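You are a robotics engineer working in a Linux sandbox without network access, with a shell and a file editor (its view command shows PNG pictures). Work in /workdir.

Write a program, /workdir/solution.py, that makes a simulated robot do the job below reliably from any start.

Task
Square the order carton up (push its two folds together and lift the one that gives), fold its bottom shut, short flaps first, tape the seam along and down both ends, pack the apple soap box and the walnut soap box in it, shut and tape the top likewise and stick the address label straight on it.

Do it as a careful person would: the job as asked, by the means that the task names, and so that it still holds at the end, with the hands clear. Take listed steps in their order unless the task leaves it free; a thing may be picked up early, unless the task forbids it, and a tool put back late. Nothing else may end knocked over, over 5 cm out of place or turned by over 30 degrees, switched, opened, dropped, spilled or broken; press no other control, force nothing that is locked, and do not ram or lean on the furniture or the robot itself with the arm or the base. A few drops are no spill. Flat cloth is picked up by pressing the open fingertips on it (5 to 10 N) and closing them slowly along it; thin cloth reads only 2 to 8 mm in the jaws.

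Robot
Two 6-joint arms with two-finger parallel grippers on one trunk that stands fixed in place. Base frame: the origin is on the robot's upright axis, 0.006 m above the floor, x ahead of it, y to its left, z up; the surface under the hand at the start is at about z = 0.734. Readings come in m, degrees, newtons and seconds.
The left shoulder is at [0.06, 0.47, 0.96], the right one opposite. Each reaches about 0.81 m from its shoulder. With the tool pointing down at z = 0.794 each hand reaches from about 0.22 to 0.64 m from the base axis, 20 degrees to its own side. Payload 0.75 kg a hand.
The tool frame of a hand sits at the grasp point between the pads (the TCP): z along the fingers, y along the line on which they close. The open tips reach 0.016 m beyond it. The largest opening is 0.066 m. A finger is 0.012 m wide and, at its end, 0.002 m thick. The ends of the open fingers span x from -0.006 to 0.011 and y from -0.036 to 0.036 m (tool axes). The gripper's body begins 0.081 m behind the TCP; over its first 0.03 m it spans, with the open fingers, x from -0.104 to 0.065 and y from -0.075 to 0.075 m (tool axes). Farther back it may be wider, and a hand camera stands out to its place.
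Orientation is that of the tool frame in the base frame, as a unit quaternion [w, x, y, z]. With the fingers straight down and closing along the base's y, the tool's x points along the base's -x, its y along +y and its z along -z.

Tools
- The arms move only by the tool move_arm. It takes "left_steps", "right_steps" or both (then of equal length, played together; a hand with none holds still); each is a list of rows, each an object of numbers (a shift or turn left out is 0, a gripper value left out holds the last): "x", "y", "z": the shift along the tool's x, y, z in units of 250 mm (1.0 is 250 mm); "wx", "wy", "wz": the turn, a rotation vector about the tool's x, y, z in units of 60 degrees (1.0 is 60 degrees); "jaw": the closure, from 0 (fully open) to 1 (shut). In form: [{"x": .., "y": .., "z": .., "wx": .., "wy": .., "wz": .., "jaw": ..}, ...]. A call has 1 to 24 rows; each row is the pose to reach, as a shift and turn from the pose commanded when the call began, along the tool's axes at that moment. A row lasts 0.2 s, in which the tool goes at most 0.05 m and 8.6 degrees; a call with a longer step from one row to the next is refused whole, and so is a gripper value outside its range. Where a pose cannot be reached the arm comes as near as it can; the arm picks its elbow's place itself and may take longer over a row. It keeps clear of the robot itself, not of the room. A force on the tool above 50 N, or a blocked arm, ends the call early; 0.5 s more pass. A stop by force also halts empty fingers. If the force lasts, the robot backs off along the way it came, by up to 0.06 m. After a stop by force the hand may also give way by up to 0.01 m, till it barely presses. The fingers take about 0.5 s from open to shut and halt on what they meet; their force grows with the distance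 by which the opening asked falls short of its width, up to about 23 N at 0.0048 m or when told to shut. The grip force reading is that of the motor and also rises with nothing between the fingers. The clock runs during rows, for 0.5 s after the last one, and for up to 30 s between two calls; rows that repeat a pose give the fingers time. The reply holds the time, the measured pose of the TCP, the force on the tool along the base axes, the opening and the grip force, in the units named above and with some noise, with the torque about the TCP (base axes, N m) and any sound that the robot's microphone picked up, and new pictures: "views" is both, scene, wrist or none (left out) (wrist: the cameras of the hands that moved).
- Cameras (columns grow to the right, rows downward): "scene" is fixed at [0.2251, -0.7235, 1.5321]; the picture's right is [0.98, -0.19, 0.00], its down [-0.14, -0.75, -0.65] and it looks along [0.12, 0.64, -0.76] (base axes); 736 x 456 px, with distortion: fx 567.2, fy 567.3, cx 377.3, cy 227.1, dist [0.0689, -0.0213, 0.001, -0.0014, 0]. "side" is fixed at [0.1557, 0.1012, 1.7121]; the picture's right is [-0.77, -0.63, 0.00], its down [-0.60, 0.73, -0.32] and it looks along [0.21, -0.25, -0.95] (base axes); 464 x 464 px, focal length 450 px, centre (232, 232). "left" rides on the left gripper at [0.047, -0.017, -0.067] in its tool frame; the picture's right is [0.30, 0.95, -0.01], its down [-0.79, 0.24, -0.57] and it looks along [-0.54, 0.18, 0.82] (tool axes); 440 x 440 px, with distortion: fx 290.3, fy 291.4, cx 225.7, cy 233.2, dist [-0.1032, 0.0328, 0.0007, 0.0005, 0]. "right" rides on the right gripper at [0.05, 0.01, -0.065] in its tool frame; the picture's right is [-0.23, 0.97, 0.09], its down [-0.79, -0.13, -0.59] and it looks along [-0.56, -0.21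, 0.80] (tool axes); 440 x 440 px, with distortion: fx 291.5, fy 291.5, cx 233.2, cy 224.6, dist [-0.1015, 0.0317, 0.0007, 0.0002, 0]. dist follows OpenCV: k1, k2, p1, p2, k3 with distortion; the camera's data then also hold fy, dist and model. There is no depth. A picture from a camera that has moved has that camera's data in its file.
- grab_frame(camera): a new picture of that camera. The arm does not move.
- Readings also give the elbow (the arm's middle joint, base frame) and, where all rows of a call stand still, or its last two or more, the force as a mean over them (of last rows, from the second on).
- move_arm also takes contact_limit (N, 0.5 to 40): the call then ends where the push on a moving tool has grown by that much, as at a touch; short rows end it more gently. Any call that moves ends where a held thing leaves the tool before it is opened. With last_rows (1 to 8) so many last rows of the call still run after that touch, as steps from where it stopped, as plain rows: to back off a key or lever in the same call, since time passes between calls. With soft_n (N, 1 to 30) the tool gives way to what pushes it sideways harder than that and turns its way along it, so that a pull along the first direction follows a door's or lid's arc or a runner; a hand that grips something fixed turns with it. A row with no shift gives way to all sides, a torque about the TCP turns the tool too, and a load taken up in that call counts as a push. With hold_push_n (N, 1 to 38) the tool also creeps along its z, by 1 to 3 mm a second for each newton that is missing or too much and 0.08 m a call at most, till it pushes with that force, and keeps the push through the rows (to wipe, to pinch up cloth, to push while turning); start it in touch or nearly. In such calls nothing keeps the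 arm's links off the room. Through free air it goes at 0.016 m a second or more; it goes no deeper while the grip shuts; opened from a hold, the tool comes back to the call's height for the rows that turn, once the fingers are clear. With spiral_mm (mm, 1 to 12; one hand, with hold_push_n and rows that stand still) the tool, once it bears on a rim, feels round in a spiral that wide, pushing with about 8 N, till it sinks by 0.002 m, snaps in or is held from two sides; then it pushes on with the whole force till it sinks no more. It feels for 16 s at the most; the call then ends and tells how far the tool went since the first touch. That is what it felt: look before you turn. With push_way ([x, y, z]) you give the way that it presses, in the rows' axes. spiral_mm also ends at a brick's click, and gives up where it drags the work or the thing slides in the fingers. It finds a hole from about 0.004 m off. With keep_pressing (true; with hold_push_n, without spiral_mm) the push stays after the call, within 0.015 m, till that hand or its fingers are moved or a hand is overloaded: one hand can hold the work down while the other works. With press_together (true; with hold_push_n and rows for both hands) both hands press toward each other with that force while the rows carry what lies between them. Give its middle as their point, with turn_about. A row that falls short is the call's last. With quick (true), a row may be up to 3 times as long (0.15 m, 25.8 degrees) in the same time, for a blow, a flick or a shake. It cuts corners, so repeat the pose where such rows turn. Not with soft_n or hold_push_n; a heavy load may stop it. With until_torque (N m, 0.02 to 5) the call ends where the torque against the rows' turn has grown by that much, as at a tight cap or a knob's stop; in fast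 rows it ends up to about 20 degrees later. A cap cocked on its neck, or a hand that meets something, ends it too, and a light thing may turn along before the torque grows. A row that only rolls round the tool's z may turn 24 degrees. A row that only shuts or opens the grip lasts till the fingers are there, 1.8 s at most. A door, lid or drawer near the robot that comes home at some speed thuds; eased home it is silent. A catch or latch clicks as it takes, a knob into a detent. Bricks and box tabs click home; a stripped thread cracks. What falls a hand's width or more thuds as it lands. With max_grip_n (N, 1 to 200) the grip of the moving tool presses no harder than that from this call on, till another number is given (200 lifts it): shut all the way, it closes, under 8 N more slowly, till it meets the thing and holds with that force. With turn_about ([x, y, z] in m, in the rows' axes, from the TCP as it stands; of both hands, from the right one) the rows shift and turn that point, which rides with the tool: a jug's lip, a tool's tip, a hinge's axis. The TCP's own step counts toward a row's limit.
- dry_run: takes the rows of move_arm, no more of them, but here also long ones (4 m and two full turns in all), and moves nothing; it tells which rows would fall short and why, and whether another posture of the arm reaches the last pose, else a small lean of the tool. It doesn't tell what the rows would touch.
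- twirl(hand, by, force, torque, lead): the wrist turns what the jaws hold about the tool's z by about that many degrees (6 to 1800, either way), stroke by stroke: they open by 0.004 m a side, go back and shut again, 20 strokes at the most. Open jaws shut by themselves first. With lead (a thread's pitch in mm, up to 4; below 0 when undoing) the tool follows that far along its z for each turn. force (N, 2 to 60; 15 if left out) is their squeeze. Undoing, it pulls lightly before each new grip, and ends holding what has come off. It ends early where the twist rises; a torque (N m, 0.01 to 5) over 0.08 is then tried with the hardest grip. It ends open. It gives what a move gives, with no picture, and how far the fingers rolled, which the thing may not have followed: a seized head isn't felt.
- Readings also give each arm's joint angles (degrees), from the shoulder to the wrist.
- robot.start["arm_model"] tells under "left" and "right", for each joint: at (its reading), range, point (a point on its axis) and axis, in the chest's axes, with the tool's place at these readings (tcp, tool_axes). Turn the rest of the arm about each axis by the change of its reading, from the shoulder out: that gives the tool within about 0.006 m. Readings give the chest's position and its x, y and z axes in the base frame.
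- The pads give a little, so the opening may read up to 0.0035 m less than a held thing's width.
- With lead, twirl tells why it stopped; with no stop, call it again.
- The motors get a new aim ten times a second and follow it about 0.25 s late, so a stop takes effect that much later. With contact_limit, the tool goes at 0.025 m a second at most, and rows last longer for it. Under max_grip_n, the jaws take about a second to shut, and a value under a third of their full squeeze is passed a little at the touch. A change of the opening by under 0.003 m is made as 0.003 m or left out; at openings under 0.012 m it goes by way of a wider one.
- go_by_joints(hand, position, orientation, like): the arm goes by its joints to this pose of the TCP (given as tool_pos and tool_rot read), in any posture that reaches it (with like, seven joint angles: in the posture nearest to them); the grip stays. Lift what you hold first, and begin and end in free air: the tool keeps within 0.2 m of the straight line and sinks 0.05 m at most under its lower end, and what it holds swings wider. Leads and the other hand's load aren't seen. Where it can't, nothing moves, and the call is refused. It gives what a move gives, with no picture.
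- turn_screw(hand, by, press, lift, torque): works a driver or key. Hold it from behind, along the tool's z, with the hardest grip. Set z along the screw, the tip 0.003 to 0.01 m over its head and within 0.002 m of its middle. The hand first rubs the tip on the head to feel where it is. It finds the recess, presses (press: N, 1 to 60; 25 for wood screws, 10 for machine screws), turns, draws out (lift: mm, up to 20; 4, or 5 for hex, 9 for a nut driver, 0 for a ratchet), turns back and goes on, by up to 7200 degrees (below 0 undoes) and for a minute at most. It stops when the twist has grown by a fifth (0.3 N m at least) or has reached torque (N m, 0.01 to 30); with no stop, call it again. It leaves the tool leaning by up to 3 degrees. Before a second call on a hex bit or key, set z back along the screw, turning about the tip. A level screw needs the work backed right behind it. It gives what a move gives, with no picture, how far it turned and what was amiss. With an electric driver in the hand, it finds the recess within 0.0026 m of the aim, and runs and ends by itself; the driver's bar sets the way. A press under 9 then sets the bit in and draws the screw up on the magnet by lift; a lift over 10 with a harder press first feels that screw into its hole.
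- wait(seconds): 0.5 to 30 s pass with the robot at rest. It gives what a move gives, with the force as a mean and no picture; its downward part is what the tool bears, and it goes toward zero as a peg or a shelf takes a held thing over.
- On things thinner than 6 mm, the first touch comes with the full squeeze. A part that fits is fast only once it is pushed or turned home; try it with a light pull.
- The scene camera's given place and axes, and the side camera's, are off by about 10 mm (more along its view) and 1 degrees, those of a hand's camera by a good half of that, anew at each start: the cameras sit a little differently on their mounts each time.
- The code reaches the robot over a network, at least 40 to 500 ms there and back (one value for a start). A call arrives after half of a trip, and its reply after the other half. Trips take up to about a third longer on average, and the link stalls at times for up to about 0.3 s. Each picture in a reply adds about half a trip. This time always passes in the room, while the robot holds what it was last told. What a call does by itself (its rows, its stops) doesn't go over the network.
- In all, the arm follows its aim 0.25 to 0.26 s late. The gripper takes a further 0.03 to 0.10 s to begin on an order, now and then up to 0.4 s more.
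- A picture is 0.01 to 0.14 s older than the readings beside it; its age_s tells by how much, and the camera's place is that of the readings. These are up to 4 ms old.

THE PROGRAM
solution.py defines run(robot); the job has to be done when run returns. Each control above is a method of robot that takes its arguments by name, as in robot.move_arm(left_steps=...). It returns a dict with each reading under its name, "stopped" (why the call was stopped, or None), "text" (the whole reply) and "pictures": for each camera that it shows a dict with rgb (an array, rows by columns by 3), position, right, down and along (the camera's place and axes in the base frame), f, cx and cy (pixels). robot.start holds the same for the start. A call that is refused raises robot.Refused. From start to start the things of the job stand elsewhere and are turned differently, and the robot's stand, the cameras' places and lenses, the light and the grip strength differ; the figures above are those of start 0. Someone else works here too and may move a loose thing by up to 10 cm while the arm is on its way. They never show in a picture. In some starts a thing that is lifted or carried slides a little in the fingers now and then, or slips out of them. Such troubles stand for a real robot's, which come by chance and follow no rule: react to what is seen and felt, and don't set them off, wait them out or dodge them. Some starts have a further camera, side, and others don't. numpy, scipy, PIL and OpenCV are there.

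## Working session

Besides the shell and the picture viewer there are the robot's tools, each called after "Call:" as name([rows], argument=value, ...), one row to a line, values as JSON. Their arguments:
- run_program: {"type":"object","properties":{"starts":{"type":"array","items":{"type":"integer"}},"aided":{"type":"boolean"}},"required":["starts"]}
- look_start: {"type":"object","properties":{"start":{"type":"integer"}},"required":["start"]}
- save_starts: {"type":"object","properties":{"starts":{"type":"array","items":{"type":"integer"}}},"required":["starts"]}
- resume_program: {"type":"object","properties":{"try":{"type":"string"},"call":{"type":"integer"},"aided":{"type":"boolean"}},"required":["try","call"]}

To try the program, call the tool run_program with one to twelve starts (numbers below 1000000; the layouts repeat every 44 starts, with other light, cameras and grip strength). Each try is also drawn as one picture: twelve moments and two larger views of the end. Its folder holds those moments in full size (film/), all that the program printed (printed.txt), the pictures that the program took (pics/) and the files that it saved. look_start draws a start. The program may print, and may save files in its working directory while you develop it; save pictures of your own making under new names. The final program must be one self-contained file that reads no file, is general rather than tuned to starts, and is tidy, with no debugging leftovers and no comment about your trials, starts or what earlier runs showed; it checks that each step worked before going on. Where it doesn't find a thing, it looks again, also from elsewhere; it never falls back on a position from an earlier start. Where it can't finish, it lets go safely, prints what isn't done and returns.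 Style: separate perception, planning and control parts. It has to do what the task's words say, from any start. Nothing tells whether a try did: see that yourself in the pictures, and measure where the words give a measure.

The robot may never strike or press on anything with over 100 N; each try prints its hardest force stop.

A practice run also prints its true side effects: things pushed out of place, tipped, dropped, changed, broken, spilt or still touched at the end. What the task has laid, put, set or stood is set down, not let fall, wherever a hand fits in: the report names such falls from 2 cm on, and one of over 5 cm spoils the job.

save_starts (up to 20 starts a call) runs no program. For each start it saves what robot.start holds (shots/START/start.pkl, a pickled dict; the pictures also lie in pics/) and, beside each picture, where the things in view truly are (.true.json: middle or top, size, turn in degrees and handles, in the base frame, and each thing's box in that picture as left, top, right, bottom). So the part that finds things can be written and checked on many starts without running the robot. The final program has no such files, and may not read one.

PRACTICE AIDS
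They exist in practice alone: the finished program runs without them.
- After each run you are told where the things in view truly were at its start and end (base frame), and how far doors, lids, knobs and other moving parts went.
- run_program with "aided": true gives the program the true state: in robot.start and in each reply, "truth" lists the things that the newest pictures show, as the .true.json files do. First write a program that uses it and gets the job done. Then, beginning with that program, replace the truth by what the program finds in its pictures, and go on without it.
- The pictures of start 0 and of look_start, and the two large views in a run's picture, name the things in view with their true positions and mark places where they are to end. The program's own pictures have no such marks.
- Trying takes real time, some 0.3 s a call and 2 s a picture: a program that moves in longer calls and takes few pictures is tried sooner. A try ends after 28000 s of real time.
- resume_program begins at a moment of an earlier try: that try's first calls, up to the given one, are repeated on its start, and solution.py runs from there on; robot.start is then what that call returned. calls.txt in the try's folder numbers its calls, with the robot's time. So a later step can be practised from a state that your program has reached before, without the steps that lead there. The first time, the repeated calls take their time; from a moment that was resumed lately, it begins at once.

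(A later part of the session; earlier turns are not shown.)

```bash
cd /workdir && wc -l src/*.py
```

```text
   177 src/10_geometry.py
   104 src/20_robot.py
   225 src/30_vision.py
   205 src/40_things.py
   252 src/50_perception.py
   235 src/60_planning.py
   128 src/65_skills.py
   250 src/66_skills2.py
   145 src/68_places.py
   178 src/70_control.py
   160 src/80_job.py
   332 src/85_steps.py
    12 src/90_run.py
  2403 total
```

```bash
cd /workdir && cat src/10_geometry.py src/20_robot.py src/60_planning.py
```

```text
import copy
import re
from functools import lru_cache, partial
from itertools import islice, product
from types import SimpleNamespace

import cv2
import numpy as np
from scipy import ndimage
from scipy.optimize import least_squares
from scipy.sparse.csgraph import shortest_path
from scipy.spatial.transform import Rotation

# ======================================================================================
# Geometry
# ======================================================================================

X, Y, UP = np.eye(3)


class Trouble(Exception):
    """A step could not be planned, or did not come out as it should."""


def unit(v):
    v = np.asarray(v, float)
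    return v / np.linalg.norm(v, axis=-1, keepdims=True)


def level(v):
    return unit(np.asarray(v, float) * [1, 1, 0])


def sin(degrees):
    return np.sin(np.radians(degrees))


def cos(degrees):
    return np.cos(np.radians(degrees))


def heading(degrees):
    return np.array([cos(degrees), sin(degrees), 0.0])


def azimuth(v):
    return np.degrees(np.arctan2(v[1], v[0]))


def wrap(degrees, period=360):
    return (degrees + period / 2) % period - period / 2


def spin(axis, angle):
    """Rotation matrices about a coordinate axis (0, 1 or 2); angles in radians."""
    angle = np.asarray(angle, float)
    i, j = (axis + 1) % 3, (axis + 2) % 3
    R = np.zeros(angle.shape + (3, 3))
    R[..., axis, axis] = 1
    R[..., i, i] = R[..., j, j] = np.cos(angle)
    R[..., j, i] = np.sin(angle)
    R[..., i, j] = -R[..., j, i]
    return R


def pose(p=(0, 0, 0), R=np.eye(3)):
    p, R = np.asarray(p, float), np.asarray(R, float)
    T = np.zeros(np.broadcast_shapes(p.shape[:-1], R.shape[:-2]) + (4, 4))
    T[..., :3, :3], T[..., :3, 3], T[..., 3, 3] = R, p, 1
    return T


def inverse(T):
    return np.linalg.inv(T)


def apply(T, points):
    return np.asarray(points, float) @ T[:3, :3].T + T[:3, 3]


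def rotation(axis, degrees):
    return Rotation.from_rotvec(unit(axis) * np.radians(degrees)).as_matrix()


def about(point, axis, degrees):
    """The motion that turns about a line."""
    R = rotation(axis, degrees)
    return pose(point - R @ point, R)


def shifted(T, by):
    return pose(by) @ T


def axes(z, y):
    """The orientation with this z axis whose y axis is nearest to the given one."""
    z = unit(z)
    y = unit(y - z * np.dot(y, z))
    return np.column_stack([np.cross(y, z), y, z])


def twist(T):
    """A pose as shift and rotation vector."""
    turn = Rotation.from_matrix(T[..., :3, :3].reshape(-1, 3, 3)).as_rotvec()
    return np.concatenate([T[..., :3, 3], turn.reshape(T.shape[:-2] + (3,))], -1)


def untwist(v):
    return pose(v[..., :3], Rotation.from_rotvec(v[..., 3:].reshape(-1, 3)).as_matrix().reshape(v.shape[:-1] + (3, 3)))


def between(A, B, parts):
    """Poses on the straight way from A to B."""
    return A @ untwist(np.multiply.outer(parts, twist(inverse(A) @ B)))


def effort(A, B, step, turn):
    """How many steps of this length (m) and turn (degrees) lead from poses A to poses B."""
    cosine = ((A[..., :3, :3] * B[..., :3, :3]).sum((-1, -2)) - 1) / 2
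    return np.maximum(np.linalg.norm((B - A)[..., :3, 3], axis=-1) / step, np.degrees(np.arccos(np.clip(cosine, -1, 1))) / turn)


def steps(A, B, step, turn, least=1):
    """The poses after A, up to B, in even steps no larger than these."""
    count = max(least, int(np.ceil(effort(A, B, step, turn).max() - 1e-6)))
    return [B] if count == 1 else list(between(A, B, np.arange(1, count + 1) / count))


class Boxes:
    """A set of oriented boxes: poses T (..., n, 4, 4) and half sizes (n, 3)."""

    def __init__(self, T=np.zeros((0, 4, 4)), half=np.zeros((0, 3))):
        self.T, self.half = T, half

    @classmethod
    def spanning(cls, *spans):
        """From rows (x0, x1, y0, y1, z0, z1)."""
        spans = np.array(spans, float).reshape(-1, 3, 2)
        return cls(pose(spans.mean(2)), abs(spans[..., 1] - spans[..., 0]) / 2)

    def at(self, T):
        return Boxes(T[..., None, :, :] @ self.T, self.half)

    def __getitem__(self, which):
        return Boxes(self.T[..., which, :, :], self.half[which])

    def grown(self, by):
        return Boxes(self.T, self.half + by)

    def __add__(self, other):
        lead = np.broadcast_shapes(self.T.shape[:-3], other.T.shape[:-3])
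        both = [np.broadcast_to(b.T, lead + b.T.shape[-3:]) for b in (self, other)]
        return Boxes(np.concatenate(both, -3), np.concatenate([self.half, other.half]))

    def corners(self):
        signs = np.array([[x, y, z] for x in (-1, 1) for y in (-1, 1) for z in (-1, 1)])
        return (signs * self.half[:, None]) @ np.swapaxes(self.T[..., :3, :3], -1, -2) + self.T[..., None, :3, 3]

    def clearance(self, other, enough=0.06):
        """The least gap to the other boxes (separating axes; below 0 they overlap), for each leading index."""
        lead = np.broadcast_shapes(self.T.shape[:-3], other.T.shape[:-3])
        least = np.full(int(np.prod(lead)), enough)
        if not len(self.half) or not len(other.half):
            return least.reshape(lead)
        A, B = (np.broadcast_to(b.T, lead + b.T.shape[-3:]).reshape((-1,) + b.T.shape[-3:]) for b in (self, other))
        offset = (A[:, None, :, :3, 3] - B[:, :, None, :3, 3]) @ B[:, :, :3, :3]
        rough = np.linalg.norm(np.maximum(abs(offset) - other.half[:, None], 0), axis=-1) - np.linalg.norm(self.half, axis=1)
        k, j, i = np.nonzero(rough < enough)
        t, a, b = offset[k, j, i], other.half[j], self.half[i]
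        R = np.swapaxes(B[k, j, :3, :3], 1, 2) @ A[k, i, :3, :3]
        S, n1, n2 = abs(R), [1, 2, 0], [2, 0, 1]
        faces_a = abs(t) - a - (S * b[:, None]).sum(2)
        faces_b = abs((t[:, :, None] * R).sum(1)) - b - (S * a[:, :, None]).sum(1)
        edges = (abs(t[:, n2, None] * R[:, n1] - t[:, n1, None] * R[:, n2]) - a[:, n1, None] * S[:, n2] - a[:, n2, None] * S[:, n1]
                 - b[:, None, n1] * S[:, :, n2] - b[:, None, n2] * S[:, :, n1] - 1e-5) / np.sqrt(np.maximum(1 - R * R, 1e-10))
        np.minimum.at(least, k, np.hstack([faces_a, faces_b, edges.reshape(-1, 9)]).max(1))
        return least.reshape(lead)


# ======================================================================================
# The robot's model
# ======================================================================================

HANDS = ("left", "right")
OTHER = {"left": "right", "right": "left"}
LIMITS = np.radians([[-175, 175], [-104, 70], [2, 178], [-175, 175], [-105, 126], [-175, 175]])
STIFFNESS = np.array([68.0, 220, 200, 30, 50, 6])  # N m / rad
FLEX = 0.15  # the joints give by so much more than their readings show
UPPER_ARM, FOREARM, HAND_LENGTH = np.array([0.06, 0, 0.3]), 0.3, 0.2
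TIP = 0.0145  # how far the fingertips reach beyond the TCP
OPEN = 0.066

LINK_BOXES = (Boxes.spanning((-0.02, 0.02, -0.045, 0.045, 0.08, 0.31), (0, 0.085, -0.055, 0.055, 0.275, 0.325)),
              Boxes.spanning((-0.022, 0.022, -0.05, 0.05, -0.02, 0.07), (-0.022, 0.022, -0.022, 0.022, 0.07, 0.2)),
              Boxes.spanning((-0.038, 0.02, -0.032, 0.032, -0.1, 0.018)),
              Boxes.spanning((-0.038, 0.02, -0.026, 0.026, 0, 0.07)))
HAND_BOXES = Boxes.spanning((-0.037, 0.017, -0.018, 0.018, -0.145, -0.1),  # motor
                            (-0.017, 0.024, -0.075, 0.075, -0.107, -0.081),  # rail
                            (-0.114, -0.062, -0.022, 0.022, -0.145, -0.1),  # block on the back
                            (-0.07, -0.03, -0.015, 0.015, -0.143, -0.12),  # its bracket
                            (0.024, 0.065, -0.028, 0.028, -0.09, -0.055))  # camera
FINGER_BOXES = Boxes.spanning((-0.03, 0.03, 0.01, 0.036, -0.081, -0.04), (-0.023, 0.023, 0.006, 0.025, -0.04, -0.022),
                              (-0.016, 0.016, 0.003, 0.016, -0.022, -0.004), (-0.009, 0.009, 0, 0.006, -0.004, TIP))
STAND = Boxes.spanning((-0.3, 0.195, -0.58, 0.58, 0.795, 0.835), (-0.3, -0.17, -0.05, 0.05, 0.83, 1.7),
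                       (-0.05, 0.125, 0.405, 0.535, 0.83, 0.96), (-0.05, 0.125, -0.535, -0.405, 0.83, 0.96))


def finger_boxes(gap, tips=True):
    finger = FINGER_BOXES[:4 if tips else 2].at(pose(np.multiply.outer(gap, Y / 2)))
    return finger + finger.at(np.diag([-1.0, -1, 1, 1]))


def finger_wedges(gap):
    """The corners of a snug hull round each finger, in the tool's frame."""
    return np.array([[(x * wide + 0.0015, s * (gap / 2 + y), z) for wide, ys, z in
                      ((0.0055, (-0.002, 0.005), TIP + 0.003), (0.036, (0.005, 0.04), -0.055)) for x in (-1, 1) for y in ys]
                     for s in (-1, 1)])


class Arm:
    """Kinematics of one arm in terms of its joint readings, corrected by what calibration has found."""

    def __init__(self, hand):
        self.hand, self.sign = hand, 1 if hand == "right" else -1
        self.shoulder = np.array([0.06, -0.47 * self.sign, 0.96])
        self.base, self.offsets = pose(self.shoulder), np.zeros(6)

    def links(self, q):
        """Frames of upper arm, forearm, rolled forearm, wrist and tool for joint readings q (..., 6)."""
        q = q + self.offsets
        waist = spin(2, self.sign * q[..., 0])
        upper, fore = waist @ spin(1, q[..., 1]), waist @ spin(1, q[..., 1] + q[..., 2])
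        elbow = upper @ UPPER_ARM
        wrist = elbow + FOREARM * fore[..., 2]
        rolled = fore @ spin(2, self.sign * q[..., 3])
        bent = rolled @ spin(1, q[..., 4])
        tool = bent @ spin(2, self.sign * q[..., 5])
        places = np.stack([0 * elbow, elbow, wrist, wrist, wrist + HAND_LENGTH * tool[..., 2]], -2)
        return self.base @ pose(places, np.stack([upper, fore, rolled, bent, tool], -3))

    def forward(self, q):
        return self.links(q)[..., 4, :, :]

    def backward(self, T, flipped=False):
        """Joint readings for tool poses T (..., 4, 4), with the wrist bent one way or the other; NaN out of reach."""
        T = inverse(self.base) @ T
        s, g, R = self.sign, -1 if flipped else 1, T[..., :3, :3]
        d = T[..., :3, 3] - HAND_LENGTH * R[..., 2]
        waist, out, upper = np.arctan2(d[..., 1], d[..., 0]), np.hypot(d[..., 0], d[..., 1]), np.linalg.norm(UPPER_ARM)
        c = (out ** 2 + d[..., 2] ** 2 - upper ** 2 - FOREARM ** 2) / (2 * upper * FOREARM)
        elbow = np.arccos(np.where(abs(c) <= 1, c, np.nan))
        slope = np.arctan2(out, d[..., 2]) - np.arctan2(FOREARM * np.sin(elbow), upper + FOREARM * c)
        shoulder = slope - np.arctan2(UPPER_ARM[0], UPPER_ARM[2])
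        M = np.swapaxes(spin(2, waist) @ spin(1, slope + elbow), -1, -2) @ R
        wrist = (s * np.arctan2(g * M[..., 1, 2], g * M[..., 0, 2]), g * np.arccos(np.clip(M[..., 2, 2], -1, 1)),
                 s * np.arctan2(g * M[..., 2, 1], -g * M[..., 2, 0]))
        return np.stack([s * waist, shoulder, slope + elbow - shoulder, *wrist], -1) - self.offsets

    def give(self, q, force, at=(0, 0, TIP)):
        """How far the soft joints give under a force (base axes) on a point of the tool."""
        F = self.links(q)
        point = F[..., 4, :3, :] @ [*at, 1]
        directions = np.stack([np.broadcast_to(self.sign * UP, point.shape), F[..., 0, :3, 1], F[..., 0, :3, 1],
                               self.sign * F[..., 1, :3, 2], F[..., 2, :3, 1], self.sign * F[..., 4, :3, 2]], -2)
        levers = point[..., None, :] - F[..., :3, 3][..., [0, 0, 1, 2, 2, 2], :]
        return (np.cross(levers, np.asarray(force, float)[..., None, :]) * directions).sum(-1) / STIFFNESS

    def lag(self, q, sense):
        """How far the joints come to rest from their command, when they last moved in this sense (-1 to 1)."""
        out = (self.links(q)[[1, 2, 4], :3, 3] - self.shoulder) @ heading(self.sign * np.degrees(q[0]))
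        shoulder, elbow = out @ [8.4, 9.3, 3.5], out @ [-12.8, 9.3, 3.5]  # moments of the arm's weight
        friction = np.array([0.15, 0.25 + 0.07 * abs(shoulder), 0.2 + 0.08 * abs(elbow), 0.4, 0.3, 0.3])
        return np.radians([0, 0.16 * shoulder, 0.085 * elbow, 0, 0, 0] - sense * friction)

    def boxes(self, q, gap, tips=True, load=Boxes()):
        """The arm as boxes; load is what it carries, in the tool's frame."""
        F = self.links(q)
        boxes = (HAND_BOXES + finger_boxes(gap, tips) + load).at(F[..., 4, :, :])
        for i, link in enumerate(LINK_BOXES):
            boxes = boxes + link.at(F[..., i, :, :])
        return boxes


# ======================================================================================
# Planning: motions, the choice among them, and ways through free air
# ======================================================================================

JOINT_COST = np.array([1.0, 1.0, 1.0, 0.6, 0.7, 0.6])
ROOM_WALLS = Boxes.spanning((0.82, 1, -1.2, 1, 0.5, 2), (-0.5, 1, 0.6, 0.8, 0.5, 2))


def headroom(q):
    """How many degrees the joints are from their limits and the arm from full stretch."""
    room = np.minimum((q - LIMITS[:, 0]).min(-1), (LIMITS[:, 1] - q).min(-1))
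    return np.nan_to_num(np.minimum(np.degrees(room), np.degrees(q[..., 2]) - 24), nan=-99)


class Motion:
    """What one hand or both are to do, as a series of keys in one or more phases.

    A key holds, for each hand, its pose T, its opening and the force with which it pushes; the pace at which the key
    is approached (step and turn for a row, least number of rows); and work, the thing that is handled, as boxes.
    """

    def __init__(self, hands, T, gap, work=Boxes(), force=0.0, cost=0.0):
        self.hands = (hands,) if isinstance(hands, str) else tuple(hands)
        self.keys, self.phase, self.cost, self.breadth = [], 0, cost, 0.0
        self.q, self.make, self.choice, self.load = None, None, None, {}
        self.to(T, gap, force, work)

    def to(self, T=None, gap=None, force=None, work=None, step=0.02, turn=6, rows=1, carry=False):
        """Go on to a further key; what is left out stays as it was. With carry, the work moves with the first hand."""
        count, last = len(self.hands), self.keys[-1] if self.keys else None
        T = last.T if T is None else np.reshape(T, (count, 4, 4))
        gap = last.gap if gap is None else np.broadcast_to(gap, count)
        force = last.force if force is None else np.broadcast_to(force, (count, 3))
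        work = last.work if work is None else work
        way = steps(last.T, T, 0.04, 20) if last else [T]
        for part, poses in zip(np.arange(1, len(way) + 1) / len(way), way):
            self.keys.append(SimpleNamespace(
                T=poses, gap=gap, force=force if part == 1 else last.force + part * (force - last.force), phase=self.phase,
                work=work.at(poses[0] @ inverse(last.T[0])) if carry else work, step=step, turn=turn, rows=rows))
        return self

    def by(self, shift, **how):
        return self.to(shifted(self.keys[-1].T, shift), **how)

    def then(self):
        """Begin the next phase."""
        self.phase += 1
        return self

    def series(self, name):
        return np.array([getattr(key, name) for key in self.keys])

    def gaps(self):
        """The openings, which are no narrower than what is held."""
        return np.maximum(self.series("gap"), self.breadth)

    def work(self):
        return Boxes(np.array([key.work.T for key in self.keys]), self.keys[0].work.half)


def alternatives(make, *things, **choices):
    """The motions that make gives for these things, for every combination of the choices."""
    for values in product(*choices.values()):
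        choice = dict(zip(choices, values))
        motion = make(*things, **choice)
        if motion:
            motion.make, motion.choice = make, choice
            yield motion


def only(choice):
    """A choice that has been made, in the form of choices."""
    return {name: [value] for name, value in choice.items()}


def path_over(nodes, free):
    """A free path from the first posture to the second by way of the others, whose links are checked only when needed."""
    def line(i, j):
        return np.linspace(nodes[i], nodes[j], int(np.degrees(np.linalg.norm(nodes[j] - nodes[i])) / 3) + 2)

    @lru_cache(None)
    def linked(i, j):
        return free(line(i, j)).all()

    cost = (((nodes[:, None] - nodes) * JOINT_COST) ** 2).sum(2) + 0.01
    for _ in range(150):
        onward, way = shortest_path(cost, "D", indices=1, return_predecessors=True)[1], [0]
        if onward[0] < 0:
            break
        while way[-1] != 1 and linked(way[-1], onward[way[-1]]):
            way.append(onward[way[-1]])
        if way[-1] == 1:
            path, i = [nodes[:1]], 0
            while i != 1:
                j = next(j for j in way[::-1] if linked(i, j))
                path, i = path + [line(i, j)[1:]], j
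            return np.vstack(path)
        cost[way[-1], onward[way[-1]]] = cost[onward[way[-1]], way[-1]] = np.inf
    return None


class Planner:
    """Chooses among motions, and finds ways to them, that keep the arms clear of the room, the things and each other."""

    def __init__(self, arms, things):
        self.arms, self.things = arms, things
        self.random = np.random.default_rng(0)
        self.table_edge = None

    def on_table(self, points):
        """How far all the points lie inside the table's edge."""
        return apply(inverse(self.table_edge), points)[..., 0].min()

    def furniture(self, without=()):
        return sum((thing.solids() for name, thing in self.things.items() if name not in without), STAND + ROOM_WALLS)

    def obstacles(self, moving, without=()):
        table = Boxes.spanning((0, 1, -1.2, 1, 0.5, self.things["carton"].table))
        return sum((self.arms.boxes(hand) for hand in HANDS if hand not in (*moving, *without)), self.furniture(without) + table)

    def postures(self, motion):
        """Choose how each wrist is bent. Gives the cost of that, which is infinite where the arm can't follow."""
        T, total = motion.series("T"), 0.0
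        motion.q = []
        for k, hand in enumerate(motion.hands):
            both = [self.arms.models[hand].backward(T[:, k], flipped) for flipped in (False, True)]
            costs = [np.inf, np.inf]
            for flipped, q in enumerate(both):
                room, jump = headroom(q).min(), abs(np.diff(q, axis=0)).max(initial=0)
                if room > 3 and jump < 0.9:
                    travel = np.linalg.norm((q[0] - self.arms.goal[hand]) * JOINT_COST)
                    costs[flipped] = 0.05 * max(15 - room, 0) + max(jump - 0.5, 0) + 0.15 * travel
            flipped = int(costs[1] < costs[0])
            motion.q.append(both[flipped])
            total += min(costs)
        return total

    def tightness(self, motion, obstacles, furniture, margin):
        """The cost of the narrow places on a motion, which is infinite where it would hit something."""
        gaps, count = motion.gaps(), len(motion.hands)
        work, load = motion.work(), {**self.arms.load, **motion.load}
        whole, bodies = ([self.arms.models[hand].boxes(motion.q[k], gaps[:, k], tips, load[hand] if tips or not len(work.half) else Boxes())
                          for k, hand in enumerate(motion.hands)] for tips in (True, False))
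        room = min(min(bodies[k].clearance(obstacles).min(), whole[k].clearance(furniture).min()) for k in range(count))
        if count == 2 and room > margin:
            room = min(room, whole[0].clearance(whole[1]).min() - 0.005)
        if room < margin:
            return np.inf
        near = min(body.clearance(work, 0.02).min() for body in bodies)
        swept = work.clearance(furniture, 0.03)
        if near < 0 or swept.min() < min(0.008, swept[0] - 0.002):
            return np.inf
        return 40 * max(margin + 0.025 - room, 0) + 60 * max(0.012 - near, 0) + 40 * (0.03 - swept.min())

    def feasible(self, motions, without=(), margin=0.005, only_better=False):
        """The motions that can be done, with their costs completed; the things named don't count as obstacles."""
        obstacles = {hands: self.obstacles(hands, without) for hands in (HANDS[:1], HANDS[1:], HANDS)}
        furniture, best = self.furniture(without), np.inf
        for motion in sorted(motions, key=lambda motion: motion.cost):
            if motion.cost < best:
                motion.cost += self.postures(motion)
            if motion.cost < best:
                motion.cost += self.tightness(motion, obstacles[motion.hands], furniture, margin)
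            if motion.cost < best:
                best = motion.cost if only_better else best
                yield motion

    def options(self, name, thing, make, **choices):
        """The alternatives of a motion. Where each hand has its styles, only the best of either hand are paired."""
        if "styles" not in choices:
            yield from alternatives(make, thing, **choices)
            return
        styles = choices.pop("styles")
        for values in product(*choices.values()):
            choice, best = {key: [value] for key, value in zip(choices, values)}, []
            for hand in HANDS:
                alone = alternatives(make, thing, styles=[{hand: style} for style in styles] * all(best), **choice)
                best.append([motion.choice["styles"] for motion in sorted(self.feasible(alone, (name, *HANDS)), key=lambda m: m.cost)[:4]])
            yield from alternatives(make, thing, styles=[{**left, **right} for left, right in product(*best)], **choice)

    def best(self, motions, without=(), margin=0.005):
        return min(self.feasible(motions, without, margin, only_better=True), key=lambda motion: motion.cost, default=None)

    def choose(self, purpose, motions, without=(), margin=0.005):
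        motion = self.best(motions, without, margin)
        if not motion:
            raise Trouble("no way to " + purpose)
        return motion

    def swept(self, motion, work=True):
        """The space that arms and work take up, key by key."""
        arms = zip(motion.hands, motion.q, motion.gaps().T)
        return sum((self.arms.models[hand].boxes(q, gap, load=motion.load.get(hand, Boxes())) for hand, q, gap in arms),
                   motion.work() if work else Boxes())

    def keeping_clear(self, zone):
        """A planner that also avoids a swept space."""
        other = copy.copy(self)
        boxes = Boxes(zone.T.reshape(-1, 4, 4), np.tile(zone.half, (len(zone.T), 1)))
        other.things = dict(self.things, zone=Thing(0, 0, 0, 0).changed(local_solids=boxes))
        return other

    def route(self, hand, goal, gap):
        """A path in joint space: straight if that is free, else over a random road map, with less margin if need be."""
        model, obstacles = self.arms.models[hand], self.obstacles([hand])
        ends = np.array([self.arms.goal[hand], goal])

        def room(q):
            return model.boxes(q, gap, load=self.arms.load[hand]).clearance(obstacles)

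        def free(q):
            away = np.linalg.norm((q[:, None] - ends) * JOINT_COST, axis=2)
            return room(q) >= np.minimum(margin, (room_at_ends - 0.003 + margin * away).min(1))

        room_at_ends = room(ends)
        for count, margin in ((0, 0.035), (200, 0.035), (500, 0.025), (800, 0.015)):
            along = np.clip(self.random.uniform(-0.5, 1.5, (count, 1)) + self.random.normal(0, 0.2, (count, 6)), 0, 1)
            aside = self.random.normal([0, -0.6, -0.1, 0, 0, 0], [0.5, 0.3, 0.35, 0.4, 0.5, 0.3], (count, 6)) * (0.8 + count / 700)
            lifts = pose(self.random.normal(UP, 0.5, (count // 6, 3)) * self.random.uniform(0.02, 0.3, (count // 6, 1)))
            nodes = np.vstack([ends[0] + (goal - ends[0]) * along + self.random.uniform(0, 1, (count, 1)) * aside,
                               *(model.backward(lifts @ model.forward(q), q[4] < -model.offsets[4]) for q in ends)])
            nodes = np.vstack([ends, nodes[headroom(nodes) > 4]])
            path = path_over(nodes[free(nodes)], free)
            if path is not None:
                return path
        raise Trouble(f"no free way for the {hand} arm")

    def viewpoints(self, hand, mount, target, distances, slant=0.5, count=150, way=-UP):
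        """Poses from which the hand's camera looks at the target, past its fingers and roughly this way."""
        for _ in range(count):
            sight = unit(self.random.normal(0, slant, 3) * [1, 1, 0] + way)
            camera = pose(target - sight * self.random.uniform(*distances), axes(sight, heading(self.random.uniform(0, 360))))
            yield Motion(hand, camera @ pose(R=spin(0, -0.15)) @ inverse(mount), self.arms.gap[hand])
```

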